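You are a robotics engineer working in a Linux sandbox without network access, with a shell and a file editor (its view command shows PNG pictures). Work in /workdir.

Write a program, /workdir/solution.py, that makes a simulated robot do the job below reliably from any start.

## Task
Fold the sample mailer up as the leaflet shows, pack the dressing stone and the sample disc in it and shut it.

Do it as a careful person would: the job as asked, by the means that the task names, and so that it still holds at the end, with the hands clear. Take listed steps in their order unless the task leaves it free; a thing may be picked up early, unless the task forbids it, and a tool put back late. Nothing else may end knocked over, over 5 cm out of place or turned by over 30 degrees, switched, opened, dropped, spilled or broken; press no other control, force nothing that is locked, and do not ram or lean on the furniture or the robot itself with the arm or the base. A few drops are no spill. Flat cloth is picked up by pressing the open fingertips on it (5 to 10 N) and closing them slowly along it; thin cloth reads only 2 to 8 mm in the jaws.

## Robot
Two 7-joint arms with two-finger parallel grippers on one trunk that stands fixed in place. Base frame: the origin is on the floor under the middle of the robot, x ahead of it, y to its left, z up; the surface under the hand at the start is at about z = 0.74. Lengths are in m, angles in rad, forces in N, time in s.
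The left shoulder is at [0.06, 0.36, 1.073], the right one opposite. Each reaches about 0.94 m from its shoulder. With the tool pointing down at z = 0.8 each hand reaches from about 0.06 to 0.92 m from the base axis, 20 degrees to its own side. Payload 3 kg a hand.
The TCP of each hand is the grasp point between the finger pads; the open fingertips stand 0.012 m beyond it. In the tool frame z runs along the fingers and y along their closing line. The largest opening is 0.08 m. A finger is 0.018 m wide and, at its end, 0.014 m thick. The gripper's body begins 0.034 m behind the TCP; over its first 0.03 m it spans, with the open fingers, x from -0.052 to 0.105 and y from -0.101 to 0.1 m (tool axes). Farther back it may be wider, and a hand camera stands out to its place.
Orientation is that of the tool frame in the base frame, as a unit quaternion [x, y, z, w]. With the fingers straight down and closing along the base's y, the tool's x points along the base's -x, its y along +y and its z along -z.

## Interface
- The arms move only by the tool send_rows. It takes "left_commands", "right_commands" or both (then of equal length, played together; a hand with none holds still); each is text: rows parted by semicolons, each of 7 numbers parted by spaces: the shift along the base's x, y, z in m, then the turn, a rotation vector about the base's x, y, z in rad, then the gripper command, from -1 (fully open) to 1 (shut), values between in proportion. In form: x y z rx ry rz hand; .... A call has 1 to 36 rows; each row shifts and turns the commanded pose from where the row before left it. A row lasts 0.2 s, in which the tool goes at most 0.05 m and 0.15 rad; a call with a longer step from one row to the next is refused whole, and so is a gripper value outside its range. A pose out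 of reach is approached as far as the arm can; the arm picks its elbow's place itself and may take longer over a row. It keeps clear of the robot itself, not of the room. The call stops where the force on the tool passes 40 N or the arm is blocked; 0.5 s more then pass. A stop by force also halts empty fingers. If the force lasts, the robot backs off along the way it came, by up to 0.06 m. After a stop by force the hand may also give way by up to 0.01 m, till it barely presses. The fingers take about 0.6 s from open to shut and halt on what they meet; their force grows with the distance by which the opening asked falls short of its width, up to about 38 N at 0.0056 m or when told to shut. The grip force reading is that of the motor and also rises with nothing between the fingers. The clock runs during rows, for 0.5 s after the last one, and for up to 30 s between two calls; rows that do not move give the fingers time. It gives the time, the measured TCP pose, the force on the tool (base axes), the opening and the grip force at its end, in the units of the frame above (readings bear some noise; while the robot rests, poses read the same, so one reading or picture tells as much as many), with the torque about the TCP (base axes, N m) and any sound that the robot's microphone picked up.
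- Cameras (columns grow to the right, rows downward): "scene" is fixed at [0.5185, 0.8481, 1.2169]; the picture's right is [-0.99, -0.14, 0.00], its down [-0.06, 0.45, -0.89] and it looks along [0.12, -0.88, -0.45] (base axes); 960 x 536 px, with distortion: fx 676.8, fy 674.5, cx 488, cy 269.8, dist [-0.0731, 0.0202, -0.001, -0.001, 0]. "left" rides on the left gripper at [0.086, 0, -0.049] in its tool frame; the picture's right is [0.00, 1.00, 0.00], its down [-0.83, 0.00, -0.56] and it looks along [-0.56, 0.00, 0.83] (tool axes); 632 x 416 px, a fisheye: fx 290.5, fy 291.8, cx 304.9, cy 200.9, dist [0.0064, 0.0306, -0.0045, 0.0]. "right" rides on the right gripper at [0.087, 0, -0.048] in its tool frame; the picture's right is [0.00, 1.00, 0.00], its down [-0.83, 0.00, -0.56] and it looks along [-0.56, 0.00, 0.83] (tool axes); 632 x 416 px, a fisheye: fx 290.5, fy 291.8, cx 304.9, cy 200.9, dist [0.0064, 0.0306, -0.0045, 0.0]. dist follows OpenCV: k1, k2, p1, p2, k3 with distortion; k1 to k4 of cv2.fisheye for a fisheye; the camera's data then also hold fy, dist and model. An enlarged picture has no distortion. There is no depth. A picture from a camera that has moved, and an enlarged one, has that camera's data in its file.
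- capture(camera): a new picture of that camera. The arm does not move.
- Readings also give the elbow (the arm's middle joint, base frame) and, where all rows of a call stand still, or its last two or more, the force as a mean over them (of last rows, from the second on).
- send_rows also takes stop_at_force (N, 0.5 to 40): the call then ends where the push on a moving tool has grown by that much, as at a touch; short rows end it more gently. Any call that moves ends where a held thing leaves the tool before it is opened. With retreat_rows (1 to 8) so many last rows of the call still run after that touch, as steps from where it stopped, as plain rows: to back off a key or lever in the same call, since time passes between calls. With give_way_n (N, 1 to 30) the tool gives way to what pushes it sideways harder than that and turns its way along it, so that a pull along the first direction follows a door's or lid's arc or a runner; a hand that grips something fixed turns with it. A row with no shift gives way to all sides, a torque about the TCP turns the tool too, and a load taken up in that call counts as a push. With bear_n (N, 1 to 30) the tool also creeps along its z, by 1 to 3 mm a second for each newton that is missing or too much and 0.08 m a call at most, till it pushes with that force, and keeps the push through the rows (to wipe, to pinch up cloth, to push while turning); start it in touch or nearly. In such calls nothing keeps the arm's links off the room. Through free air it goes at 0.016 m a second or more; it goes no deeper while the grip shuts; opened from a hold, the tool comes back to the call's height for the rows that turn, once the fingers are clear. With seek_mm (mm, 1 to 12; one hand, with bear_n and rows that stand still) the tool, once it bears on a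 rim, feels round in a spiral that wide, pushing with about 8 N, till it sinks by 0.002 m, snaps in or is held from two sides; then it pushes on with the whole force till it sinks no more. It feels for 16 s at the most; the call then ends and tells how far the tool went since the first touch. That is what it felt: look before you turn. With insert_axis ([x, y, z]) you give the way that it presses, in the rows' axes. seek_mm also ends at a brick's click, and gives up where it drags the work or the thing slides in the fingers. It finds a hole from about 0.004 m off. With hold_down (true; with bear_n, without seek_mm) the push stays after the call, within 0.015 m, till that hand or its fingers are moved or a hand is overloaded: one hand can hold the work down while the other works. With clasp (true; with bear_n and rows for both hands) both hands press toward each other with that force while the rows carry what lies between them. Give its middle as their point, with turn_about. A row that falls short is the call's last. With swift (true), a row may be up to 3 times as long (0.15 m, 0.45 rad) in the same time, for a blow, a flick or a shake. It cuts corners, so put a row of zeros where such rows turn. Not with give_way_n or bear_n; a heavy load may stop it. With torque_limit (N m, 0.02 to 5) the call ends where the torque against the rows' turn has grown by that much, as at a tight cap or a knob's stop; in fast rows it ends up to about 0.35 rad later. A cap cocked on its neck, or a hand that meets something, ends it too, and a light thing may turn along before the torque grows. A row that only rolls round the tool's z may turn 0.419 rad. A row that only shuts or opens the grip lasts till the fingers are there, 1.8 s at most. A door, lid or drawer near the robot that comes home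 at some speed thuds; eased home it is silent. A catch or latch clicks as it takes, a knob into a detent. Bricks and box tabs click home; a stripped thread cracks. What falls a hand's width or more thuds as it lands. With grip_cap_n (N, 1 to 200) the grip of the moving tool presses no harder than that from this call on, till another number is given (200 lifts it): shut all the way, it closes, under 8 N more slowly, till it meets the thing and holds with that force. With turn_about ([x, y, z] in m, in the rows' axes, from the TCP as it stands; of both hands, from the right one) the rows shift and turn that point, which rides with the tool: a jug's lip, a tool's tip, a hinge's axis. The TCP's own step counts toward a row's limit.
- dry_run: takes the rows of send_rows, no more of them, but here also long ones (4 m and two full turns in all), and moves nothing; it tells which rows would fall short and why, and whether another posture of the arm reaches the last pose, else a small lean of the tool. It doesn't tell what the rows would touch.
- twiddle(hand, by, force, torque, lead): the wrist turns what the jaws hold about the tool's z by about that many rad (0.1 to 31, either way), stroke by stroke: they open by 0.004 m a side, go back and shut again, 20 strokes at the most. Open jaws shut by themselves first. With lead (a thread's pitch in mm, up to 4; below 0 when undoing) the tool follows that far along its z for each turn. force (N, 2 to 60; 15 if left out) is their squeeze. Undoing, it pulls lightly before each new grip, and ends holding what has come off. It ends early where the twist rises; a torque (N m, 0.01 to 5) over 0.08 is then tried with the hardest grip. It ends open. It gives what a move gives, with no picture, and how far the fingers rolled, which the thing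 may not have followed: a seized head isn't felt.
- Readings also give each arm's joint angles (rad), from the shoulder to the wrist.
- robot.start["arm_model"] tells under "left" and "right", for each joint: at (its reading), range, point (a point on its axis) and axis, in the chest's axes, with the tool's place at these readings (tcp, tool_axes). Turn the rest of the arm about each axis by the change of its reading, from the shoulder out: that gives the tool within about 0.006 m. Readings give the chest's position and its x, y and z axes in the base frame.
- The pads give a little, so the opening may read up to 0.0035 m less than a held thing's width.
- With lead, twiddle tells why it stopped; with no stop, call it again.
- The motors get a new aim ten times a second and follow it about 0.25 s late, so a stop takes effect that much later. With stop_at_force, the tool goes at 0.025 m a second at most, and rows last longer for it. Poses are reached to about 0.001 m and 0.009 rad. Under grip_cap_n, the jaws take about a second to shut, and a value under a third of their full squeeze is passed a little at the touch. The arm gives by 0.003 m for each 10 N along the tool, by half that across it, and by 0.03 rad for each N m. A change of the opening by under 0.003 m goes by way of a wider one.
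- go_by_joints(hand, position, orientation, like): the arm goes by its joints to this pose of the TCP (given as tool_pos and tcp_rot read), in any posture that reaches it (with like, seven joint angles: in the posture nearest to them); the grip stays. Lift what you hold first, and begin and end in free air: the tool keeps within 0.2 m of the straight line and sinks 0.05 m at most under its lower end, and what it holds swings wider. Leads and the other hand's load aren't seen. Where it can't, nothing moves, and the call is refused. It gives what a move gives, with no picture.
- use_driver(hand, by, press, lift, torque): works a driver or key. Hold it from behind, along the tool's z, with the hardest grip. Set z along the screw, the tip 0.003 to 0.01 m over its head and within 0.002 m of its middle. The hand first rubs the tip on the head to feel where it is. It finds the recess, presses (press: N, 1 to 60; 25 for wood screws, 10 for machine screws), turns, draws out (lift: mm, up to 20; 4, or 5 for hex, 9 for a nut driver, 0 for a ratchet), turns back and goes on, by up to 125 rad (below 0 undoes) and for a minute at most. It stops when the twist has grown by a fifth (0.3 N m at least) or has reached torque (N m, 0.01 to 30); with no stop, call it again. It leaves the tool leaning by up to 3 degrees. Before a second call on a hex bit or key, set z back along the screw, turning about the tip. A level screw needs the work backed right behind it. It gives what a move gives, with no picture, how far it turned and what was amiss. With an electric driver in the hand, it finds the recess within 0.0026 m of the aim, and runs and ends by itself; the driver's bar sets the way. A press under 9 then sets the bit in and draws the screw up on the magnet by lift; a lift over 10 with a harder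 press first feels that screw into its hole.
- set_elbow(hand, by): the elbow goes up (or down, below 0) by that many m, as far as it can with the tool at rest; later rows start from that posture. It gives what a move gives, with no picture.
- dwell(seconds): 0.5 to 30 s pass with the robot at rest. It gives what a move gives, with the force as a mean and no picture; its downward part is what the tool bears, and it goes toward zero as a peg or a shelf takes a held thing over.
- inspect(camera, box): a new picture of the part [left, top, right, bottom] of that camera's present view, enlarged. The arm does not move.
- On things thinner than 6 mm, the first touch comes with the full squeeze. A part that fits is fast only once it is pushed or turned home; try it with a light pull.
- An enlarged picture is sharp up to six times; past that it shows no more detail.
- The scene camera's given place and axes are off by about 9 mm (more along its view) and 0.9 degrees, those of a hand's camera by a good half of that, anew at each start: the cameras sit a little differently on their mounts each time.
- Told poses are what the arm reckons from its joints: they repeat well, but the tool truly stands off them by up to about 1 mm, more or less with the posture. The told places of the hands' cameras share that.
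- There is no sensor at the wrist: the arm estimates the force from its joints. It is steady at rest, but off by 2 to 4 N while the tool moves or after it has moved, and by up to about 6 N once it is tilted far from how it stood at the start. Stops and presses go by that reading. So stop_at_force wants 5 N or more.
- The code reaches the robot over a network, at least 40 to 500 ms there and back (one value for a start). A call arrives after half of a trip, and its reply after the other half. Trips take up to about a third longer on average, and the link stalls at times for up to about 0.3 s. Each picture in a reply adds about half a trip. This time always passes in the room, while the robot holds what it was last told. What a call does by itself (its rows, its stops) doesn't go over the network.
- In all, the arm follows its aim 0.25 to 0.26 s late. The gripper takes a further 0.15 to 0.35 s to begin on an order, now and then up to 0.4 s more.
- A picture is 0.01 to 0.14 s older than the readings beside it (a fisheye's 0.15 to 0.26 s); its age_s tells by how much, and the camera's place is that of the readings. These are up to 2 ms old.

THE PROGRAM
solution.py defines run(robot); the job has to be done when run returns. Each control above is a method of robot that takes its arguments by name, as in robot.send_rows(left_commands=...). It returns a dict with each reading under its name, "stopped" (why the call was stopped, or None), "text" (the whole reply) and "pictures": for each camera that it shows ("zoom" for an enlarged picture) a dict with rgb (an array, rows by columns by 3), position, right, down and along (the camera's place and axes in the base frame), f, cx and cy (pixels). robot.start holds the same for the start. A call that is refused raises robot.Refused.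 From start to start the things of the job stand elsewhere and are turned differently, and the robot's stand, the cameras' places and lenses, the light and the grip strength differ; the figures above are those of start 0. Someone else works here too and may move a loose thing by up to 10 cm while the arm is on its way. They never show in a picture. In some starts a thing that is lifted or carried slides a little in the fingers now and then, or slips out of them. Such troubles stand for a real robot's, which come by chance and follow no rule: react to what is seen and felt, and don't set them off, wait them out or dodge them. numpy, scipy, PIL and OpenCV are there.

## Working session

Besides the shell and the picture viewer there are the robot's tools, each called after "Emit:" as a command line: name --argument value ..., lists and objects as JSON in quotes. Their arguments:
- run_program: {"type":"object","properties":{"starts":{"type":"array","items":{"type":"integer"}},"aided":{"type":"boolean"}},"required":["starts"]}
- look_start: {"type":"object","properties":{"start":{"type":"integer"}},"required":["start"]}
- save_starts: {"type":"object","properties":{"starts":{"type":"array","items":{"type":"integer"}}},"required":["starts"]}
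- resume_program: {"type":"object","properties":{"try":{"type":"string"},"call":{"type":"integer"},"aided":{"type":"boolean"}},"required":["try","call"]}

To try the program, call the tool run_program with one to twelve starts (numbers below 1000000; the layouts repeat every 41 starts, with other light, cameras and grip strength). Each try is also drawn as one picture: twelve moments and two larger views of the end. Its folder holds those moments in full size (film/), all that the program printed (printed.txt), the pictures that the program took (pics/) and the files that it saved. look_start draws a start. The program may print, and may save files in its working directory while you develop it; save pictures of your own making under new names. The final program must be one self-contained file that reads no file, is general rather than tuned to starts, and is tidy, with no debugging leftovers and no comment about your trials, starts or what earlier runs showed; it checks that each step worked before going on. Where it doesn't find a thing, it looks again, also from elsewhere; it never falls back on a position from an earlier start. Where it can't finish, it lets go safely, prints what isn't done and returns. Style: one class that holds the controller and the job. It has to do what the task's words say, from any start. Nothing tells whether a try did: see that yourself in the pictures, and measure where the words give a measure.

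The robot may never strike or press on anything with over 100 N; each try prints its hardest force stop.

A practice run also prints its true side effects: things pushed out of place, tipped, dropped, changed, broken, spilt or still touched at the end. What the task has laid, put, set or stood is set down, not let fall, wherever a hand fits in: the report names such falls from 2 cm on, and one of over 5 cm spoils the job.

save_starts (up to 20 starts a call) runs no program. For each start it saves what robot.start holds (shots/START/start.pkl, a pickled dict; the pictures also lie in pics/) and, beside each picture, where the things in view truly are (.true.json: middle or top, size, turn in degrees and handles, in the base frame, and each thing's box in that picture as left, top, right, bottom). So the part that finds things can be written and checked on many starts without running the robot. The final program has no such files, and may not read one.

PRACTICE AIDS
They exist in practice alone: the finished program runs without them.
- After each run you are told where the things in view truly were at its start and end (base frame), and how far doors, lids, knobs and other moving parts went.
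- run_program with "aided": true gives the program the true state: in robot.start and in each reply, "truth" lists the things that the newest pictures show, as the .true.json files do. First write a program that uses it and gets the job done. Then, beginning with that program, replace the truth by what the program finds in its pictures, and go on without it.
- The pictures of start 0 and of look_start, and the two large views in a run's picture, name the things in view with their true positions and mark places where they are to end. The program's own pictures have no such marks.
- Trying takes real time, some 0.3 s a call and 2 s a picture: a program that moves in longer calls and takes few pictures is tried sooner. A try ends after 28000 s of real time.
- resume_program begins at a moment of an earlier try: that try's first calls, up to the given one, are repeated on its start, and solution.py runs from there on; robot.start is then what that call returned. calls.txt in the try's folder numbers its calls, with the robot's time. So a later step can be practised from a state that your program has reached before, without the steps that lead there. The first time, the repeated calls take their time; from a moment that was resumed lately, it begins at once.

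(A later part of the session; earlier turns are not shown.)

```bash
cd /workdir && cat src/d_fold.py
```

```text
    # ------------------------------------------------------------------ holding and shifting the mailer

    def press_on(self, hand, place, pose, sag, slant=(0, 0, 0)):
        """Holds the mailer down with the fingertips."""
        if self.holds.get(hand) != place:
            self.release(*HANDS)
            self.rest(OTHER[hand])
            self.land({hand: pose}, slant=slant)
            self.holds[hand] = place
        self.bear_down(hand, sag)

    def press_flap(self, hand):
        """Holds the near side flap down. Coming at a slant from the lid's side, it also levels a tipped floor."""
        lean = np.interp(self.mailer["x"], (480, 600), (5, 15))
        self.press_on(hand, "flap", self.against((190, 0, -1.5), Z, (0, lean, 0), 0), 9,
                      0.8 * turn(Z, self.mailer["yaw"]) @ Y)
        if self.mailer["floor"] > 5:
            self.mailer["floor"] = 0
            self.look()

    def pinch_front(self, hand, lean):
        """Takes the end of the front wall between the fingers, with the hand leaning outward by this much."""
        self.side = OUTWARD[hand]
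        out = 25 * cos(self.mailer["front"])
        self.fly({hand: self.at((-62, -54 - out, 88), (180, -lean, 0), 50, (0, 0, 0))})
        self.move({hand: self.at((-57, -54 - out, 53), (180, -lean, 0), 50, (0, 0, 0))}, step=7)
        self.pinch(hand)
        self.holds[hand] = "front"
        x, y, _ = self.in_base((0, -out, 0))
        self.mailer.update(x=x, y=y, front=90)

    def hold_for(self, worker):
        """Frees a hand for work on its side of the box, while the other holds the box down by the front wall."""
        holder = OTHER[worker]
        self.side = OUTWARD[holder]
        if self.holds.get(holder) != "front":
            self.pinch_front(holder, 42)
            self.bear_down(holder)
            self.release(worker)
        else:
            self.bear_down(holder)

    def drag(self, hand, place, yaw):
        """Slides the mailer by its front wall to a new place and heading, with the wrist leaning clear of the lid."""
        self.release(*HANDS)
        self.rest(OTHER[hand])
        self.pinch_front(hand, -12)
        start, origin, path = self.aim[hand], self.in_base((0, 0, 0)), []
        swing, shift = wrap(yaw - self.mailer["yaw"]), vec(*place, 0) - origin
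        for part in steps(0, 1, 1 / max(abs(swing) / 5, np.linalg.norm(shift) / 15, 1)):
            tcp = origin + part * shift + turn(Z, part * swing) @ (start[:3] - origin)
            lean = turn(Z, part * swing) @ (*start[4:6], 0)
            path.append(vec(*(tcp + 3 * Z), start[3] + part * swing, *lean[:2], 0))
        self.move({hand: path + [raised(path[-1], -3)]})
        self.mailer.update(x=place[0], y=place[1], yaw=yaw)
        self.release(hand)

    def plan_slide(self):
        """The stages of the flat blank on its way to the bench, and the inner corner that each hand pushes in."""
        plans, origin = [], self.in_base((0, 0, 0))[:2]
        for goal, s, far, order in itertools.product((0, 180), (1, -1), ((139.3, 55), (79.5, 216)), (1, -1)):
            swing, shift = wrap(goal - self.mailer["yaw"]), self.bench["flat"] - origin
            parts = steps(0, 1, 8 / (8 + np.linalg.norm(shift) + 3.5 * abs(swing)))
            way = [(*(origin + part * shift), self.mailer["yaw"] + part * swing) for part in parts]
            corners = dict(zip(HANDS[::order], ((s * 139.3, -55, s, -1), (-s * far[0], far[1], -s, 1))))
            tips = {hand: np.array([in_corner(corners[hand], stage, 0, 0)[:2] for stage in way]) for hand in HANDS}
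            stretch = max(np.linalg.norm(tips[hand] - SHOULDER[hand][:2], axis=1).max() for hand in HANDS)
            apart = (tips["left"] - tips["right"])[:, 1].min()
            room = min(self.room_at(tip) for hand in HANDS for tip in tips[hand])
            plans.append((min(790 - stretch, (apart - 120) / 2, 2 * room - 40, 50) - abs(swing) / 10, way, corners))
        return max(plans, key=lambda plan: plan[0])[1:]

    def room_at(self, place):
        return self.room[tuple(np.clip(np.int32((place[:2] - MAP[0, 0, :2]) / CELL), 0, np.int32(self.room.shape) - 1))]

    def lay_across(self):
        """Slides the flat blank between two fingertips till its lid points to the left or right."""
        def tips(stages, slack, heights):
            return {hand: [in_corner(corners[hand], stage, slack, heights[hand]) for stage in stages] for hand in HANDS}

        way, corners = self.plan_slide()
        self.fly({hand: in_corner(corners[hand], way[0], 6, 68.5) for hand in HANDS})
        views = self.pictures(HANDS)
        if misfit(views, self.mailer) > 0.05:
            raise Setback("the blank is no longer where it was seen")
        self.land({hand: in_corner(corners[hand], way[0], 6, -1.5) for hand in HANDS}, 40)
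        skim = {hand: max(self.measured(hand)[2] - TIP, -0.5) + 1.3 for hand in HANDS}
        self.move(tips(way[:1] * 2, 6, skim), step=3)
        self.move(tips(way[:1] + way, 1.5, skim))
        self.move(tips(way[-1:], 6, skim))
        self.mailer.update(zip(("x", "y", "yaw"), way[-1]))

    def lies_across(self):
        return np.abs(self.in_mailer(self.bench["flat"])).max() < 14 and abs(wrap(self.mailer["yaw"], 0, 180)) < 7

    # ------------------------------------------------------------------ the front and back walls

    def facing(self, wall):
        """The hand on this wall's side of a blank that lies across, and the other hand."""
        self.side = -1 if cos(self.mailer["yaw"]) > 0 else 1
        return HANDS[::self.side if wall == "front" else -self.side]

    def catch_edge(self, hand, tip, length):
        """Presses a fingertip against the edge of the flat blank. Tells how far out and how high it then aims."""
        def push():
            return self.give(hand) @ (tip(1, 0) - tip(0, 0))[:3]

        self.land({hand: tip(length + 7, -1.5)})
        table, wanted = self.give(hand)[2] - 1.5, min(4.1 + 0.6 * self.retries, 5.5)
        self.move({hand: tip(length + 7, table + 0.9)}, step=1.2)
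        for out in steps(length + 2.5, length - 9.5, 1.5):
            self.move({hand: tip(out, table + 0.9)}, step=2)
            if push() > 0.6:
                break
        out += 1.7 * push()
        radius = out - 1.35 * wanted
        self.move({hand: [tip(out + 0.8, table + 0.9), tip(out + 0.8, table - 1), tip(radius, table - 1)]}, step=1.2)
        if push() < wanted - 0.35:
            radius -= 1.5 * (wanted - push())
            self.move({hand: tip(radius, table - 1)}, step=1.2)
        return radius, table

    def tip_floor(self, worker, holder, hold):
        """Swings the floor up by the front wall's edge, against the back wall that is held down."""
        def tip(out, z):
            lean = np.interp(np.arctan2(z, out) / RAD, (14, 45, 82), (1, -22, -28))
            return self.at((30, 54 - out, z), (180, 0, lean), OPEN, (0, OPEN / 2 + PAD, TIP))

        length, start = 168.4, self.mailer["back"] + 0.36 * self.mailer["front"] - 4
        if start < 1:
            start, (radius, table) = 0, self.catch_edge(worker, tip, length)
        else:
            radius, table = length - 6, 0
            self.reach_in(worker, tip(length + 10, radius * sin(start)))
        arc = [a for a in (0.5, 1, 2, 3.5, 5, 7.5, 10, *steps(12, 20, 2.5), *steps(22, 82, 3)) if a > start]
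        self.move({worker: [tip(radius * cos(a), table + radius * sin(a)) for a in (start, *arc)],
                   holder: [hold(a) for a in (start, *arc)]}, step=10)
        self.wait(4)
        self.move({worker: [tip(*np.interp(a, (35, 50), (length + 15, radius)) * vec(cos(a), sin(a)))
                            for a in steps(80, 35, 5)]})
        self.mailer["back"] = 39

    def crease_walls(self):
        """Tips the floor up so that the front wall stands free, then takes that wall and turns it upright."""
        def hold(floor):
            lean, relief = blend([(14, 3, 0), (30, 9, 0.5), (50, 18, 3.5), (82, 34, 5)], floor)
            return self.at((30, 79, sunk + relief), (90, 0, lean), 0, (8, 0, TIP))

        def astride(floor, wall, width=0):
            point = vec(30, 54 - 108 * cos(floor) - 44 * cos(wall), 1.5 + 108 * sin(floor) + 44 * sin(wall))
            return self.at(point, (0, 0, wall - 90), width, (0, 0, 0))

        worker, holder = self.facing("front")
        sunk = 1.5
        self.press_on(holder, "back", hold(0), 7.5)
        sunk += (self.aim[holder] - hold(0))[2]
        if self.mailer["back"] < 32:
            self.tip_floor(worker, holder, hold)
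        else:
            self.move({holder: [hold(a) for a in steps(14, 70, 4)]})
        self.mailer["floor"] = self.mailer["back"]
        self.look(TIPPED)
        floor, wall = self.mailer["floor"], self.mailer["floor"] + self.mailer["front"]
        if floor < 31:
            raise Setback("the floor did not stay up")
        self.reach_in(worker, astride(floor, wall, OPEN), back=45)
        self.pinch(worker)
        self.release(holder)
        self.rest(holder)
        self.move({worker: [astride(floor * (1 - part), wall + (90 - wall) * part) for part in steps(0, 1, 0.05)]})
        self.move({worker: [astride(0, a) for a in steps(90, 66, 6)]})
        self.let_go(worker)

    def raise_front(self):
        """Presses the front wall well past upright, so that it stays up."""
        def push(angle):
            radius, lean = blend([(90, 51, 1.5), (150, 50, -4)], angle)
            return self.at((45, -53 - radius * cos(angle) - 1.5 * sin(angle), 2.5 + radius * sin(angle)),
                           (180, -15, lean), OPEN, (5, OPEN / 2 + PAD, TIP))

        worker, holder = self.facing("front")
        self.press_flap(holder)
        self.reach_in(worker, push(30) + np.r_[turn(Z, self.mailer["yaw"]) @ (0, -16, 0), 0, 0, 0, 0], back=40)
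        self.move({worker: [push(a) for a in (*steps(30, 125, 8), *steps(129, 154, 2.5))]})
        self.wait(10)
        self.move({worker: [push(a) for a in steps(145, 72, 8)]})
        self.mailer.update({"left front ear": -13, "right front ear": -13})
        self.release(holder)

    def raise_back(self):
        """Swings the lid up and presses the back wall well past upright, so that it stays up."""
        def push(angle):
            radius, lean = blend([(30, 203, 60), (88, 195, 48), (122, 62, 35), (150, 57, 20)], angle)
            point = (18, 54 + radius * cos(angle) + 1.5 * sin(angle), 1.5 + radius * sin(angle) - 1.5 * cos(angle))
            return self.at(point, (90, 0, lean), 0, (-8.5, 0, TIP))

        worker, holder = self.facing("back")
        start = min(self.mailer["back"], 85) - 8
        self.press_flap(holder)
        self.reach_in(worker, push(start), back=45)
        self.move({worker: [push(a) for a in (*steps(start, 88, 5), *steps(91, 122, 3), *steps(126, 152.5, 2))]})
        self.wait(12)
        self.move({worker: [push(a) for a in steps(145, 72, 4)]})
        self.move({worker: self.shifted(worker, back=60)}, step=20)
        self.mailer.update({"back": 87, "left back ear": -13, "right back ear": -13})
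        self.release(holder)

    # ------------------------------------------------------------------ the ears and the sides

    def fold_ear(self, hand, wall):
        """Sweeps an ear inward, far past square, so that it stays about square."""
        sweep = {"back": [(-24, 45, 40, 372, 37, -3), (-8, 43, 37, 354, 39, -2), (15, 41, 30, 330, 40, -2),
                          (40, 41, 30, 315, 35, -2), (65, 40, 30, 300, 35, -5), (95, 39, 30, 285, 33, -10),
                          (125, 38, 30, 275, 33, -8), (160, 37, 30, 270, 33, -8)],
                 "front": [(-35, 42, 30, 265, 40, -8), (-15, 39, 30, 265, 40, -8), (160, 37, 30, 272, 35, 12)]}[wall]

        def push(angle):
            out, up, *tool = blend(sweep, angle)
            ear = f"right {wall} ear"
            angles = {"front": 90, "back": np.interp(angle, (0, 90, 160), (84, 83, 66)), ear: angle}
            return self.behind(ear, (90 + out, (54 + up) * (1 if wall == "back" else -1)), angles, tool)

        start = max(self.mailer[f"{hand} {wall} ear"] - 30, sweep[0][0], -30)
        self.reach_in(hand, push(start), None if wall == "back" else 110)
        self.move({hand: [push(a) for a in (*steps(start, 90, 9), *steps(100, 140, 8), *steps(144, 158, 4))]})
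        self.wait(5)
        self.move({hand: [push(a) for a in steps(150, 72, 12)]})
        self.move({hand: self.shifted(hand, (0, 0, 20), back=45)}, step=25)
        self.mailer[f"{hand} {wall} ear"] = 93

    def fold_ears(self, hand):
        if self.mailer["back"] < 79 and self.mailer[hand + " back ear"] < 76:
            self.stand_back(hand)
        self.hold_for(hand)
        for wall in ("back", "front"):
            if self.mailer[f"{hand} {wall} ear"] < 76:
                self.fold_ear(hand, wall)

    def stand_back(self, hand):
        """Pushes a wing of the lid forward, which brings the back wall upright."""
        def push(angle, u=115):
            return self.at((u, 54 + 115 * cos(angle), 115 * sin(angle)), (0, 48, 0), 0)

        self.hold_for(hand)
        start = max(self.mailer["back"] - 26, 25)
        self.fly({hand: push(start, 170)})
        self.move({hand: push(start)}, step=25)
        self.move({hand: [push(a) for a in (*steps(start, 84, 4.5), *steps(80, 68, 4))] + [push(68, 175)]})

    def raise_side(self, hand, tip):
        """Lifts the box to get a finger against the end of a side flap, and swings the flap upright."""
        holder = OTHER[hand]
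        held, pivot = raised(self.aim[holder], self.give(holder)[2] - 1.5), self.in_base((0, -54, 0))
        lifts = []
        for height in (0, 1.5, 3, 5, 8, 11, 14, 17, 19):
            swing = turn(turn(Z, self.mailer["yaw"]) @ X, min(height / 3, 6))
            place = pivot + swing @ (held[:3] - pivot) + height * Z
            lifts.append(vec(*place, *tool_angles(swing @ tool_axes(*held[3:6])), 0))
        self.reach_in(hand, tip(145, 4), back=25)
        self.move({holder: lifts})
        self.move({hand: tip(134, 3)})
        edge = self.feel(hand, [tip(out, 3) for out in (126, 123, 120, 117)]) - 2.3
        self.move({hand: tip(123 + edge, 3), holder: lifts[::-1]})
        self.bear_down(holder, 8)
        path = []
        for angle in (*steps(7, 30, 3), *steps(35, 68, 6), *steps(72, 89, 4)):
            radius, lean = blend([(6, 123.7 + edge, 0), (14, 125.4 + edge, 5), (30, 129.3 + edge, 20),
                                  (48, 130 + edge, 20), (68, 126 + edge, 20), (89, 109, 20)], angle)
            path.append(tip(radius * cos(angle), 2 + radius * sin(angle), lean, 12))
        self.move({hand: path})

    def roll_side(self, hand):
        """Raises a side flap, curls it over the ears, and squeezes it till its tabs click home."""
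        width = 58

        def tip(out, z, lean=0.0, depth=0.0):
            return self.at((93.3 + out, -28, z), (270, lean, 0), width, (0, width / 2 + PAD, TIP - depth))

        def astride(z, lean=0.0, opening=width):
            return self.at((88, -28, z), (270, lean, 0), opening)

        def hug(angle, lean, opening):
            point = (95 + 48 * cos(angle), -28, 48 * sin(angle))
            return self.at(point, (270, lean, 0), opening, (0, -opening / 2, TIP))

        if self.mailer["back"] < 81:
            self.stand_back(hand)
        self.hold_for(hand)
        self.bear_down(OTHER[hand], 8)
        outer, clicks = self.mailer[hand + " outer"], self.clicks
        if self.mailer[hand + " top"] + self.mailer[hand + " inner"] > 60:
            arc = [hug(a, 35, 70) for a in steps(min(outer, 50) - 14, 88, 5)]
            self.reach_in(hand, arc[0])
            self.move({hand: arc + [hug(88, 30, 36), hug(88, 0, 36)]})
        else:
            if outer < 10:
                self.raise_side(hand, tip)
            else:
                self.reach_in(hand, tip(140, 112 * sin(outer) - 10, 20))
                self.move({hand: [tip(109 * cos(a), 109 * sin(a), 20, 12) for a in steps(outer, 89, 4)]}, step=10)
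            self.move({hand: [tip(*np.interp(a, (90, 165), (36, 47)) * vec(cos(a), sin(a)) + (0, 62.5), 18)
                              for a in (*steps(88, 125, 6), *steps(132, 165, 8))]})
            self.move({hand: astride(52, 10)}, step=4)
        self.move({hand: [astride(38), astride(20)]}, step=4)
        self.bear_down(OTHER[hand], 3.5)
        for height in (15, 13, 12, 20, 16, 14, 12, 20, 15, 12, 11):
            with self.stops_allowed_near({hand: astride(20)}, 11):
                self.grip(hand, 0)
                self.grip(hand, 12.6)
                self.move({hand: astride(height, 0, 12.6)}, step=1.2)
            if self.clicks > clicks + 1:
                break
        if self.clicks > clicks:
            self.latched.add(hand)
            self.mailer.update({hand + " outer": 90, hand + " top": 81, hand + " inner": 98})
        with self.stops_allowed_near({hand: astride(20)}, 11):
            self.move({hand: astride(20, 0, 12.6)}, step=3)
        self.grip(hand, 26)
        self.move({hand: self.shifted(hand, back=60)}, step=25)

    def side_latched(self, hand):
        """Whether the tabs were heard to click home. If not, it measures how far the side has sprung back."""
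        curls = [(a, 0, 0) for a in range(0, 60, 5)] + [(a, 52, 63) for a in range(30, 75, 5)] + [(88, 70, 102)]
        states = [dict(zip((hand + " outer", hand + " top", hand + " inner"), curl)) for curl in curls]
        self.look(*[] if hand in self.latched else [states])
        return hand in self.latched
```

View /workdir/m.jpg

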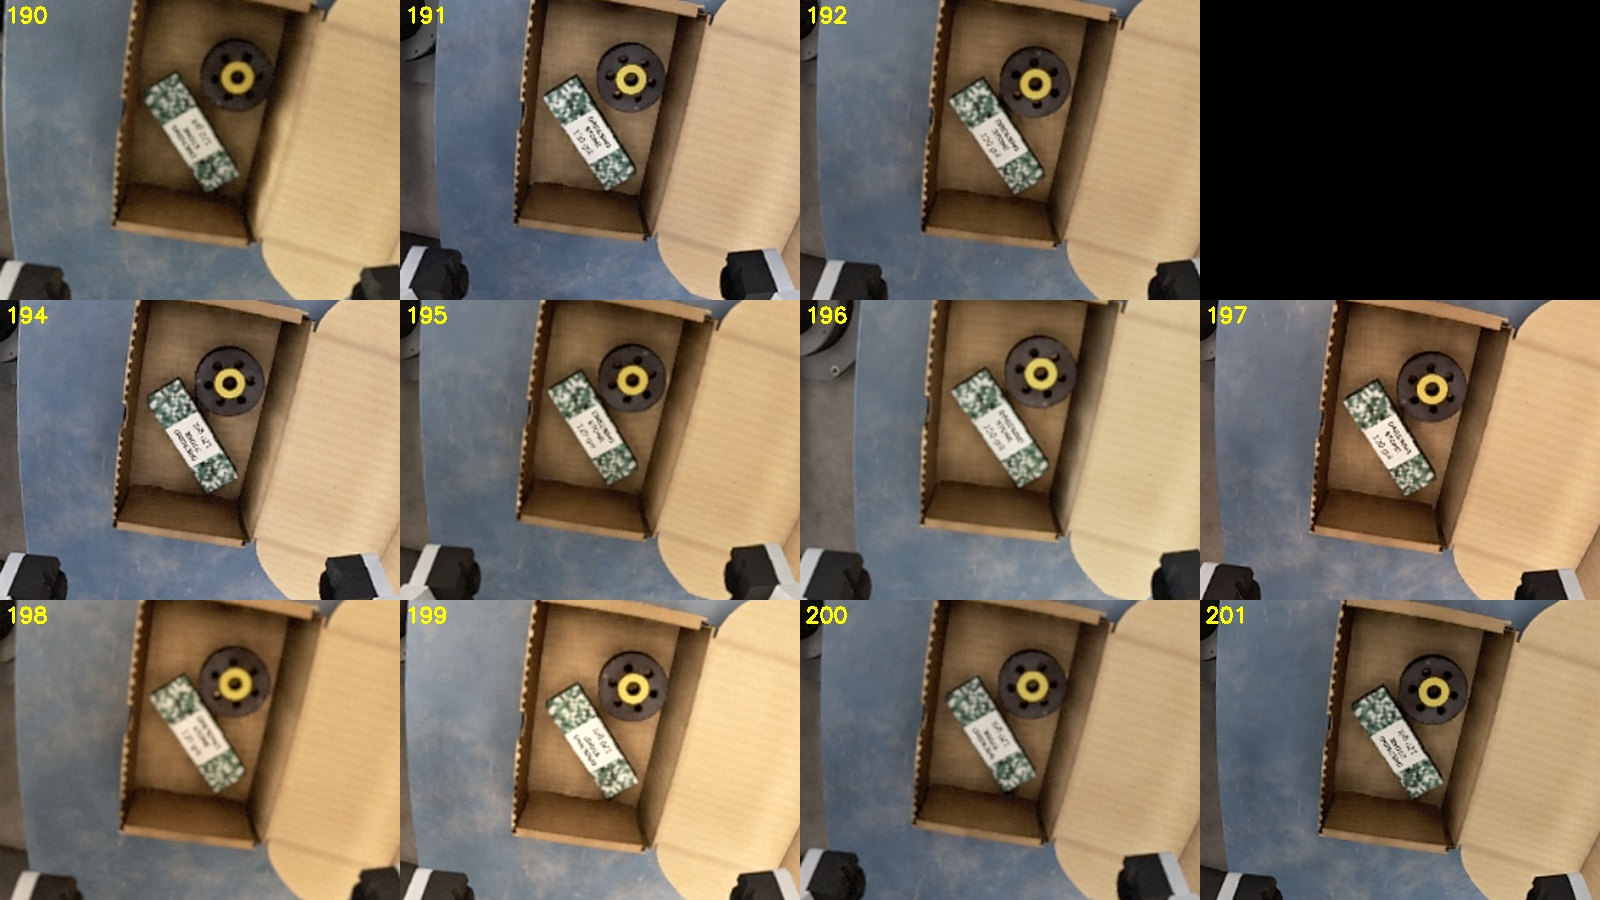

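View /workdir/m2.jpg

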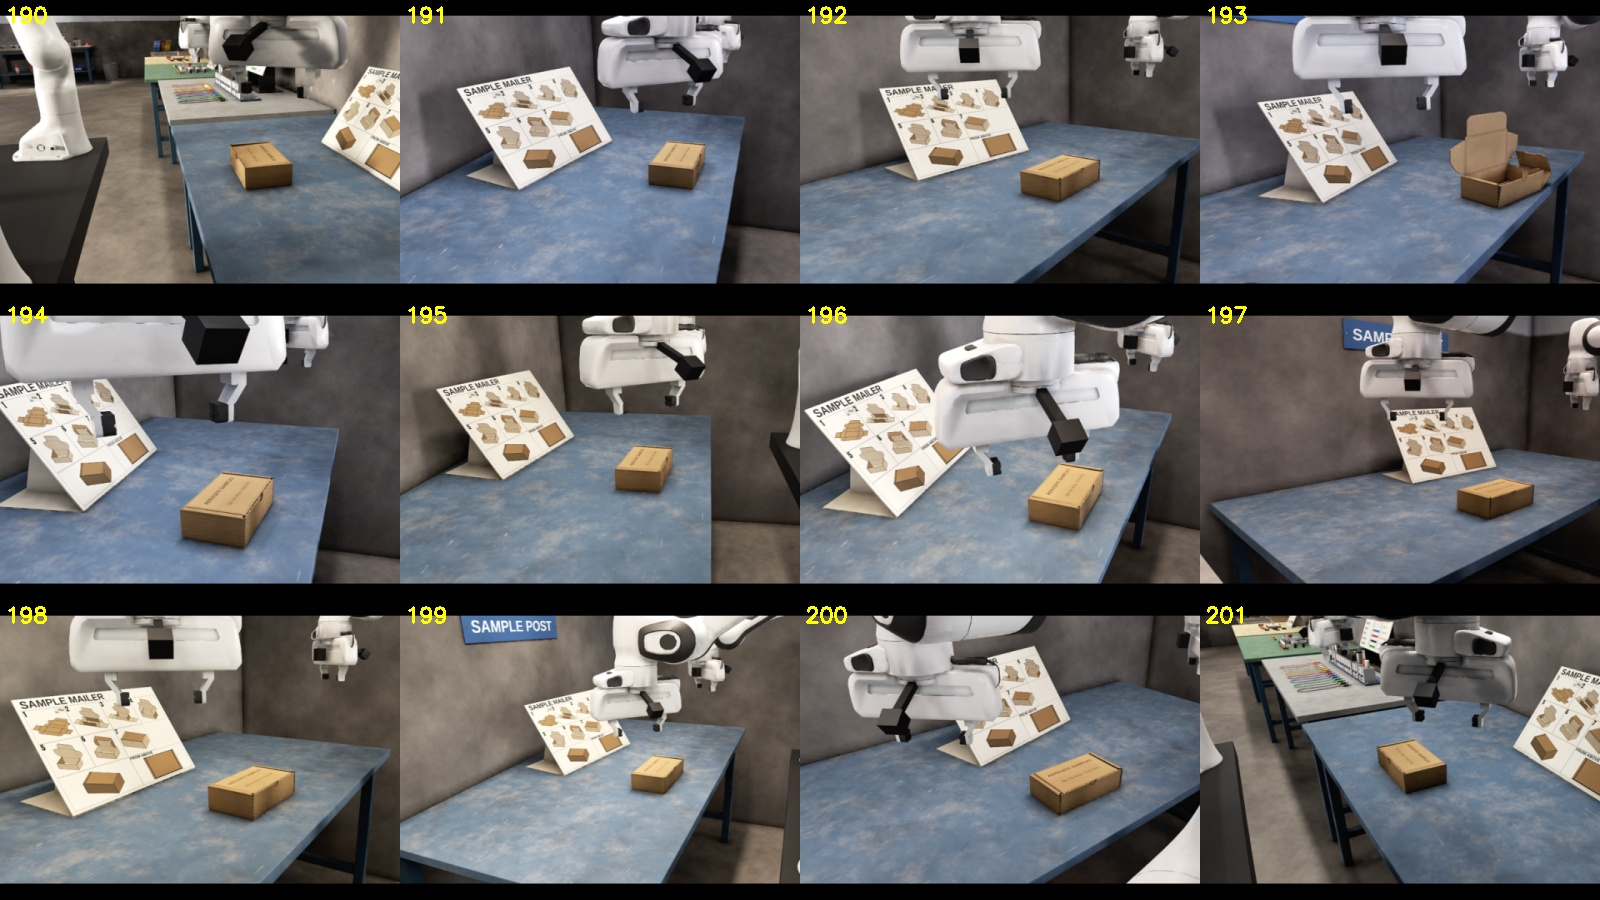

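```bash
cd /workdir && cat runs/078_start193/printed.txt; ls runs/078_start193; grep -n -i "stop" runs/078_start193/calls.txt | head -20; wc -l runs/078_start193/calls.txt; cat dev/t_raise.py; cat mk.sh
```

```text
Setback: stopped in row 8 (right hand): the force on the tool passed its limit at 43 N (the readings are from after the stop); the commanded pose is now the measured one
Setback: stopped in row 4 (right hand): the force on the tool passed its limit at 40 N (the readings are from after the stop); the commanded pose is now the measured one
Setback: stopped in row 4 (right hand): the force on the tool passed its limit at 40 N (the readings are from after the stop); the commanded pose is now the measured one
Setback: stopped in row 9 (right hand): the force on the tool passed its limit at 41 N (the readings are from after the stop); the commanded pose is now the measured one
Setback: stopped in row 4 (left hand): the force on the tool passed its limit at 45 N (the readings are from after the stop); the commanded pose is now the measured one
Not done: roll the right side over; lay the lid back; pack the stone; pack the disc; fold the left wing in; fold the right wing in; raise the lid; shut the lid
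calls.txt
film
film.png
pics
printed.txt
solution.py
445 runs/078_start193/calls.txt
j.robot.n=227
j.wait(0.5)
t=j.robot.truth(); j.mailer.update(t); j.side=1
log('meas',j.measured('left'),j.measured('right'), j.reading['left_ft_force'], j.reading['right_ft_force'])
width=58
def tip(out, z, lean=0.0, depth=0.0):
    return j.at((93.3 + out, -28, z), (270, lean, 0), width, (0, width / 2 + PAD, TIP - depth))
log('tip123',tip(123,3))
edge=1
j.mailer['yaw']+=wrap(j.measured('right')[3]-tip(123,3)[3])
d=j.measured('right')-tip(123+edge+1.5,3); j.mailer['x']+=d[0]; j.mailer['y']+=d[1]; log('d',d)
j.aim['right']=tip(123+edge,3); j.aim['right'][3]=wrap(j.aim['right'][3],-90); j.aim['left'][6]=0
#!/bin/bash
# usage: mk.sh [runs/X/Scall_step.pkl] <<< "python body using j"   (dev build)
cd /workdir; (cat src/*.py dev/hook.py; echo "def run(robot):"; echo "    global TRUTH"; echo "    j=Dev(Spy(robot))"
[ -n "$1" ] && python3 -c "
import sys,re,pickle,numpy as np
f='$1'; c,i=re.findall(r'S(\d+)_(\d+)',f)[0]; d=pickle.load(open(f,'rb'))
if int(i)>2: d['room']=np.ones((2,2))
print('    j.restore(%r,%s,%s)'%(pickle.dumps(d).hex(),i,c))"
echo "    try:"; sed 's/^/        /'; echo "    except Exception: log('CRASH',traceback.format_exc()[-900:])") > solution.py; python3 -m py_compile solution.py
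```

```bash
cd /workdir && sed -n 150,275p runs/078_start193/calls.txt | cut -c1-110 | paste - - - | column -t | cut -c1-220; ls runs/078_start193/pics | tr '\n' ' '
```

```text
000_left.json 000_left.png 000_right.json 000_right.png 000_scene.json 000_scene.png 003_left.json 003_left.png 004_right.json 004_right.png 008_left.json 008_left.png 009_right.json 009_right.png 013_left.json 013_left.png 014_right.json 014_right.png 017_left.json 017_left.png 018_right.json 018_right.png 023_right.json 023_right.png 037_left.json 037_left.png 050_left.json 050_left.png 051_right.json 051_right.png 055_left.json 055_left.png 056_right.json 056_right.png 068_left.json 068_left.png 069_right.json 069_right.png 091_left.json 091_left.png 095_left.json 095_left.png 111_left.json 111_left.png 112_right.json 112_right.png 132_left.json 132_left.png 133_right.json 133_right.png 151_left.json 151_left.png 152_right.json 152_right.png 165_left.json 165_left.png 166_right.json 166_right.png 188_right.json 188_right.png 191_right.json 191_right.png 220_left.json 220_left.png 223_left.json 223_left.png 231_left.json 231_left.png 234_left.json 234_left.png 262_left.json 262_left.png 265_left.json 265_left.png 294_left.json 294_left.png 295_right.json 295_right.png 352_left.json 352_left.png 353_right.json 353_right.png 411_left.json 411_left.png 412_right.json 412_right.png 432_left.json 432_left.png 433_right.json 433_right.png 492_left.json 492_left.png 493_right.json 493_right.png bash: column: command not found
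```

```bash
cd /workdir && cat src/b_motion.py dev/hook.py
```

```text
class MailerJob:
    """The controller of both arms and the job that they do."""

    def __init__(self, robot):
        self.robot = robot
        self.reading = robot.start
        self.aim = {hand: self.measured(hand) for hand in HANDS}
        self.clicks = 0
        self.latched = set()
        self.mounts = {hand: np.zeros(6) for hand in HANDS}
        self.table_warmth = {}
        self.mailer = dict.fromkeys((*PANELS, "x", "y", "yaw"), 0.0)
        self.items = {}
        self.room = None
        self.bench = None
        self.side = 1
        self.holds = {}
        self.carried = None
        self.retries = 0

    # ------------------------------------------------------------------ moving

    def note(self, reading):
        self.reading = reading
        self.clicks += reading["text"].count("click")

    def measured(self, hand):
        heading, lean_x, lean_y = tool_angles(Rotation.from_quat(self.reading[hand + "_tcp_rot"]).as_matrix())
        place = 1000 * np.array(self.reading[hand + "_tool_pos"]) - TABLE * Z
        return vec(*place, wrap(heading, 90 * OUTWARD[hand]), lean_x, lean_y, 1000 * self.reading[hand + "_width"])

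    def give(self, hand):
        """How far something keeps the hand from its aim."""
        return (self.measured(hand) - self.aim[hand])[:3]

    def rows_through(self, hand, poses, step):
        """One pose for each row on the way through these poses, at most step apart."""
        rows, last = [], self.aim[hand]
        for pose in np.array(poses, float).reshape(-1, 7):
            pose[3] = wrap(pose[3], 90 * OUTWARD[hand])
            change = pose - last
            swing = np.hypot(1.1 * change[3], 1.3 * np.hypot(*change[4:6]))
            count = max(1, int(np.ceil(max(np.linalg.norm(change[:3]) / step, swing / 7.5) - 1e-6)))
            rows += [np.r_[row[:6], pose[6]] for row in np.linspace(last, pose, count + 1)[1:]]
            last = pose
        return rows

    def send(self, rows):
        """Plays rows of poses in one call. Tells what went wrong, if anything."""
        commands, aims = {}, {hand: [self.aim[hand]] for hand in HANDS}
        for hand, poses in rows.items():
            lines = []
            for pose in poses:
                last = aims[hand][-1]
                shift = np.round((pose - last)[:3], 1)
                swing = Rotation.from_matrix(tool_axes(*pose[3:6]) @ tool_axes(*last[3:6]).T).as_rotvec()
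                lines.append(" ".join("%.6f" % n for n in (*shift / 1000, *swing, max(1 - 2 * pose[6] / OPEN, -1))))
                aims[hand].append(np.r_[last[:3] + shift, pose[3:]])
            commands[hand + "_commands"] = "; ".join(lines)
        try:
            self.note(self.robot.send_rows(**commands))
        except self.robot.Refused as refusal:
            return f"a move was refused: {refusal}"
        trouble, text = self.reading["stopped"], self.reading["text"]
        for hand in HANDS:
            misses = np.abs(self.measured(hand) - aims[hand])[:, :6].sum(1)
            self.aim[hand] = aims[hand][-1]
            if self.reading["stopped"] or hand + " hand out of reach" in text:
                self.aim[hand] = np.r_[self.measured(hand)[:6], self.aim[hand][6]]
            elif "out of reach" in text:
                self.aim[hand] = np.r_[aims[hand][misses.argmin()][:6], self.aim[hand][6]]
            if np.abs(self.aim[hand] - aims[hand][-1]).max() > 6:
                trouble = trouble or "a pose was out of reach"
        return trouble

    def move(self, paths, step=45.0, restarts=2):
        """Takes each hand through its poses, both at once.

        It goes on after a jolt to a hand that keeps its hold, and after open fingers have parted from the card.
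        """
        rows = {hand: self.rows_through(hand, poses, step) for hand, poses in paths.items()}
        count, holding = max(map(len, rows.values())), {hand: self.aim[hand] for hand in self.holds}
        rows = {hand: poses + poses[-1:] * (count - len(poses)) for hand, poses in rows.items()}
        for first in range(0, count, 36):
            trouble = self.send({hand: poses[first:first + 36] for hand, poses in rows.items()})
            if not trouble:
                continue
            stop = re.search(r"row (\d+) \((\w+) hand\): the (force|held thing)", trouble)
            if not (restarts and stop):
                raise Setback(trouble)
            row, stopped, cause = stop.groups()
            rest = {hand: poses[first + int(row) - 1:] for hand, poses in rows.items()}
            if cause == "force" and stopped in holding:
                hold = rest[stopped][0] if stopped in rest else holding[stopped]
                if np.abs(hold - self.aim[stopped])[:2].max() > 6:
                    raise Setback(trouble)
                self.move({stopped: raised(hold, 1.5)}, 1.2, 0)
            elif cause == "force" or self.aim[stopped][6] == 0:
                raise Setback(trouble)
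            return self.move(rest, step, restarts - 1)

    @contextlib.contextmanager
    def stops_allowed_near(self, poses, distance):
        """For moves that are meant to touch: a stop is no setback if it leaves the hands this close to these poses."""
        try:
            yield
        except Setback:
            if any(np.abs(self.aim[hand] - pose)[:3].max() > distance for hand, pose in poses.items()):
                raise

    def fly(self, poses, height=None):
        """Takes hands up, by default well above the mailer, across, and down to their poses."""
        height = height or 70 + rims(self.mailer)[0][:, 2].max()
        paths = {}
        for hand, pose in poses.items():
            up, over = (within_reach(hand, raised(end, max(height - end[2], 0))) for end in (self.aim[hand], pose))
            paths[hand] = [up] * int(up[2] > self.aim[hand][2]) + [over] * int(over[2] > pose[2]) + [pose]
        self.move(paths)

    def rest(self, *hands):
        self.fly({hand: vec(500, 330 * OUTWARD[hand], 300, 135 * OUTWARD[hand], 0, 0, OPEN) for hand in hands})

    def unwind(self):
        """Gives a free arm its plain posture back when its upper arm has wound round toward its joints' ends."""
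        for hand in HANDS:
            if hand not in self.holds and abs(self.reading[hand + "_joint angles"][2]) > 0.8:
                self.rest(hand)
                with contextlib.suppress(self.robot.Refused):
                    self.note(self.robot.go_by_joints(
                        hand=hand, position=self.reading[hand + "_tool_pos"],
                        orientation=self.reading[hand + "_tcp_rot"],
                        like=[0, 0, 0, 2.3, 0, 0.9, self.reading[hand + "_joint angles"][6]]))
                    self.aim[hand] = np.r_[self.measured(hand)[:6], OPEN]

    def shifted(self, hand, by=(0, 0, 0), back=0.0, width=None):
        """The hand's pose, shifted in the base frame and drawn back along its fingers."""
        pose = self.aim[hand].copy()
        pose[:3] += vec(*by) - back * tool_axes(*pose[3:6])[:, 2]
        pose[6] = pose[6] if width is None else width
        return within_reach(hand, pose) if back else pose

    def grip(self, hand, width):
        """Opens or shuts the fingers and gives them time. Tells how far apart they then are."""
        self.move({hand: [self.shifted(hand, width=width)] * 4})
        return self.measured(hand)[6]

    def pinch(self, hand):
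        if not 1.2 < self.grip(hand, 0) < 6:
            raise Setback("the fingers missed the card")

    def let_go(self, hand):
        self.grip(hand, 40)
        self.move({hand: self.shifted(hand, (0, 0, 15), back=50)}, step=25)

    def wait(self, seconds):
        self.note(self.robot.dwell(seconds=seconds))

    def in_base(self, point):
        """A point of the mailer frame, in the base frame."""
        return vec(self.mailer["x"], self.mailer["y"], 0) + turn(Z, self.mailer["yaw"]) @ point

    def in_mailer(self, place):
        return (place[:2] - self.in_base((0, 0, 0))[:2]) @ turn(Z, self.mailer["yaw"])[:2, :2]

    def at(self, point, tool, width, spot=(0, 0, TIP)):
        """The pose that puts a spot of the tool on a point of the mailer frame.

        Everything is given as for work on the mailer's right side, and is mirrored when self.side is -1.
        """
        place = (vec(*point) - tool_axes(*tool) @ vec(*spot)) * (self.side, 1, 1)
        heading = tool[0] if self.side > 0 else 180 - tool[0]
        lean = turn(Z, self.mailer["yaw"]) @ (self.side * tool[1], tool[2], 0)
        return vec(*self.in_base(place), heading + self.mailer["yaw"], *lean[:2], width)

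    def against(self, point, normal, tool, finger, width=OPEN):
        """The pose that lays one finger's pad against a face, over this point of it."""
        reach = (PAD_CORNERS @ tool_axes(*tool).T @ -vec(*normal)).max()
        return self.at(vec(*point) + reach * vec(*normal), tool, width, (0, finger * (width + PAD) / 2, TIP - 7))

    def behind(self, panel, flat, angles, tool):
        """The pose that lays the outer pad against the outside of a panel, at a point of the flat blank."""
        rotation, shift = fold(angles)[panel]
        return self.against(rotation @ vec(*flat, 0) + shift, -rotation[:, 2], tool, -1)

    def reach_in(self, hand, pose, height=None, back=55.0):
        """Flies to behind a pose and goes the last stretch slowly, along the fingers."""
        self.fly({hand: within_reach(hand, pose - back * np.r_[tool_axes(*pose[3:6])[:, 2], 0, 0, 0, 0])}, height)
        self.move({hand: pose}, step=10)

    def land(self, poses, height=None, slant=(0, 0, 0)):
        """Lowers hands gently on to poses that lie a little under what they meet."""
        way = [np.r_[h * Z + max(h - 6.5, 0) * vec(*slant), 0, 0, 0, 0]
               for h in (70, 58, 46, 34, 23, 14, 9, 6.5, 5, 3.9, 3, 2.2, 1.4, 0.7, 0)]
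        self.fly({hand: pose + way[0] for hand, pose in poses.items()}, height)
        with self.stops_allowed_near(poses, 5):
            self.move({hand: pose + way[1:] for hand, pose in poses.items()})
        if self.reading["stopped"]:
            self.move(poses, step=0.8)

    def bear_down(self, hand, sag=6.5):
        """Presses a landed hand down until its arm gives by this much."""
        self.move({hand: raised(self.aim[hand], np.clip(self.give(hand)[2] - sag, -6.5, 5))}, step=1.2)

    def feel(self, hand, poses):
        """Goes along poses in a line till the card keeps the hands apart. Tells how far before the first it began."""
        def squeeze():
            return (self.give(hand) - self.give(OTHER[hand])) @ way_back

        way_back = (poses[0] - poses[-1])[:3] / np.linalg.norm((poses[0] - poses[-1])[:3])
        unloaded = squeeze()
        for pose in poses:
            self.move({hand: pose}, step=1.5)
            if squeeze() - unloaded > 2.5:
                return (pose - poses[0])[:3] @ way_back + squeeze() - unloaded
        raise Setback("the finger did not meet the card's edge")

    def release(self, *hands):
        """Takes these hands off the mailer, if they hold it."""
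        for hand in hands:
            place = self.holds.pop(hand, None)
            if place:
                self.move({hand: self.shifted(hand, self.give(hand))}, step=3)
            if place == "front":
                self.let_go(hand)
            elif place:
                self.move({hand: self.shifted(hand, (0, 0, 15), back=50)}, step=15)

    def withdraw(self):
        """Sets down what is carried, lets go of the mailer and backs both hands away from it."""
        self.holds = {}
        with contextlib.suppress(Setback):
            if self.carried:
                self.set_down(self.items[self.carried])
        for hand in sorted(HANDS, key=lambda hand: self.give(hand)[2]):
            with contextlib.suppress(Setback):
                self.move({hand: self.shifted(hand, self.give(hand))}, step=3)
                width = self.measured(hand)[6]
                if 1.2 < width < 20:
                    self.grip(hand, width + 24)
                if self.aim[hand][2] < 260:
                    self.move({hand: self.shifted(hand, (0, 0, 20), back=50)}, step=12)

import pickle,builtins,sys,time,traceback
np.set_printoptions(precision=1,suppress=True,linewidth=200)
def log(*a):
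    with open('log.txt','a') as f: builtins.print(*a,file=f)
def print(*a): log('PRINT',*[str(x)[:200] for x in a])
NAMES={'front wall':'front','back wall':'back','lid':'lid','tuck flap':'tuck'}
for w_ in HANDS:
    for a_,b_ in(('front ear',)*2,('back ear',)*2,('outer wall','outer'),('wall top','top'),('inner wall','inner'),('lid wing','wing')): NAMES[w_+' '+a_]=w_+' '+b_
def short(n): return n if ' ' not in n else n[0].upper()+''.join(w[0] for w in n.split()[1:])
TRUTH=False
class Spy:
    def __init__(s,r): s.r=r; s.start=r.start; s.Refused=r.Refused; s.T={}; s.q={}; s.n=0; s.fresh={}; s.job=None; s.told={}; s.take(r.start)
    def take(s,r):
        if r.get('truth'):
            s.fresh={t['name'].replace('sample mailer ','').replace('sample ','').replace('dressing ',''):t for t in r['truth']}; s.T.update(s.fresh)
            for n,t in s.fresh.items():
                if n in NAMES: s.q[NAMES[n]]=t['now']
    def truth(s):
        if 'mailer' not in s.T: return None
        q=dict(s.q,floor=s.T['mailer']['tilt'] if s.T['mailer']['tilt']>4 else 0); T=fold(q); a=[];b=[]
        known=lambda p: p=='floor' or p in q and known(PANELS[p][0])
        for n,t in s.fresh.items():
            if n in NAMES and known(PANELS[NAMES[n]][0]): R,d=T[NAMES[n]]; a.append(R@PANELS[NAMES[n]][1]+d); b.append(t['pivot'])
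        if len(a)<3: return None
        a=np.array(a)[:,:2]@(1,1j); b=1000*np.array(b)[:,:2]@(1,1j)
        for _ in range(6):
            r=((b-b.mean())*np.conj(a-a.mean())).sum(); r/=abs(r); o=b.mean()-r*a.mean(); e=abs(b-o-r*a)
            if e.max()<2 or len(a)<4: break
            a,b=a[e<e.max()],b[e<e.max()]
        return dict(q,x=o.real,y=o.imag,yaw=np.angle(r)/RAD)
    def diff(s,m):
        t=s.truth()
        return f" d={(turn(Z,-m['yaw'])@(t['x']-m['x'],t['y']-m['y'],0))[:2]} {wrap(t['yaw']-m['yaw']):.1f}" if t else ''
    def __getattr__(s,name):
        def call(**kw):
            try: r=getattr(s.r,name)(**kw)
            except s.Refused as e: log('REFUSED',name,str(e)[:300]); raise
            if name=='go_by_joints': log('JOINTS',kw['hand'],r['t'],r[kw['hand']+'_joint angles'],r['stopped'],1000*(vec(*r[kw['hand']+'_tool_pos'])-kw['position']))
            s.n+=1; s.take(r); return r
        return call
def where():
    f=sys._getframe(2); o=[]
    while f and f.f_code.co_name not in('attempt','run'):
        if f.f_code.co_name[0]!='<' and f.f_code.co_name!='move' and f.f_code.co_name not in o[-1:]: o.append(f.f_code.co_name)
        f=f.f_back
    return '.'.join(o[::-1])
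class Dev(MailerJob):
    views=(); k=0
    def send(s,paths):
        try: return MailerJob.send(s,paths)
        finally:
            R=s.robot; w=where(); o=f"#{R.n} {w} t={s.reading['t']:.0f}"
            for n,a in R.q.items():
                if abs(a-R.told.get(n,0))>1.5: o+=f" {short(n)}={a:.0f}"; R.told[n]=a
            if not w.endswith('fly'):
                o+=R.diff(s.mailer)+(f" tilt{R.T['mailer']['tilt']}" if R.T.get('mailer',{}).get('tilt') else '')
                for h in HANDS:
                    F=turn(Z,-s.mailer['yaw'])@s.reading[h+'_ft_force']
                    if np.linalg.norm(F)>6.5: o+=f" |{h[0]} e={turn(Z,-s.mailer['yaw'])@s.give(h)} F={np.round(F).astype(int)}"
                    if abs(s.measured(h)[6]-s.aim[h][6])>1: o+=f" {h[0]}w={s.measured(h)[6]:.1f}"
            for h in HANDS:
                if s.reading[h+'_elbow'][2]<0.95: o+=f" LOWELBOW {h} {s.reading[h+'_elbow']}"
                e=np.abs(s.measured(h)-s.aim[h])[:6].max()
                if e>4 and h not in s.holds and np.linalg.norm(s.reading[h+'_ft_force'])<7: o+=f" OFF {h} {s.aim[h]} {(s.measured(h)-s.aim[h])[:6]} {s.reading[h+'_joint angles']}"
            ex=[l[:200] for l in s.reading['text'].split('\n') if not l.startswith(('left_','right_','chest','t:','left joints','right joints','stops so'))]
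            log(o,*(['TEXT',ex] if ex else []))
            with open('joints.txt','a') as f:
                for h in paths: builtins.print(f"#{R.n} {w} {h[0]}",np.round(s.aim[h]).astype(int),np.round(s.reading[h+'_joint angles'],1),file=f)
    def pictures(s,hands):
        v=MailerJob.pictures(s,hands); s.views=[*s.views,*v]; return v
    def dump(s,tag,**d):
        s.k+=1
        V=[{**{k:x for k,x in v.items() if k not in('card','tint','rgb','light')},'png':cv2.imencode('.png',v['rgb'])[1]} for v in s.views]; s.views=()
        pickle.dump(dict(d,views=V,truth=s.robot.truth(),T=dict(s.robot.T),tag=tag),open(f'L{s.k:02d}_{tag}.pkl','wb'))
    def report(s,tag):
        t=s.robot.truth(); m=s.mailer
        log(f"LOOK{s.k} {tag} #{s.robot.n} {vec(m['x'],m['y'],m['yaw'])}"+s.robot.diff(m),*[f"{short(n)}={m[n]:.0f}"+(f"/{t[n]:.0f}" if t and n in t else '') for n in PANELS if abs(m[n]-s.before[n])>3 or t and abs(m[n]-t.get(n,m[n]))>(3 if 'ear' not in n else 8)])
        if TRUTH and t: s.mailer={**m,**t}
    def survey(s):
        s.before=dict(s.mailer)
        try: return MailerJob.survey(s)
        finally: s.dump('survey'); s.report('survey'); log(s.mounts,s.bench,s.items,{n:(s.robot.T[n]['centre'],s.robot.T[n]['yaw']) for n in ITEM_HAND if n in s.robot.T})
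    def look(s,*choices):
        if s.views: s.dump('other',before=dict(s.mailer))
        s.before=dict(s.mailer)
        try: MailerJob.look(s,*choices)
        except Setback as e:
            if not TRUTH or 'not found' not in str(e): raise
            log('LOOKFAIL')
        finally:
            fit=misfit(s.views[-2:],s.mailer) if s.views else -1
            s.dump(s.tag,before=s.before,choices=choices,after=dict(s.mailer)); s.report(s.tag+' %.3f'%fit)
    def spot(s,name,views,around=None,reach=80,base=0.):
        ok=MailerJob.spot(s,name,views,around,reach,base); t=s.robot.T.get(name)
        log('SPOT',name,ok,s.items.get(name),t and (t['centre'],t['yaw']))
        if len(views)==1: s.dump('spot',name=name,around=around,base=base)
        return ok
    first=0; last=99
    def plan(s):
        for i,p in enumerate(MailerJob.plan(s)):
            def act(p=p,i=i):
                s.tag='%02d'%i+''.join(w for w in p[0].split() if w!='the')[:14]; log('STEP',s.tag,'#%d'%s.robot.n)
                pickle.dump({k:v for k,v in s.__dict__.items() if k not in('robot','reading','views','first','last')}|{'q':s.robot.q},open(f'S{s.robot.n+s.base}_{i}.pkl','wb'))
                s.tries=getattr(s,'tries',[])+[i]
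                if s.tries.count(i)>s.limit: raise SystemError('dev limit')
                return p[1]()
            if s.first<=i<=s.last: yield (p[0],act,*p[2:])
    base=0; limit=9
    def restore(s,hexed,first,base):
        d=pickle.loads(bytes.fromhex(hexed)); s.robot.q={**d.pop('q'),**s.robot.q}; d.pop('tries',0); s.__dict__.update(d); s.first=first; s.base=base; s.k=0
```

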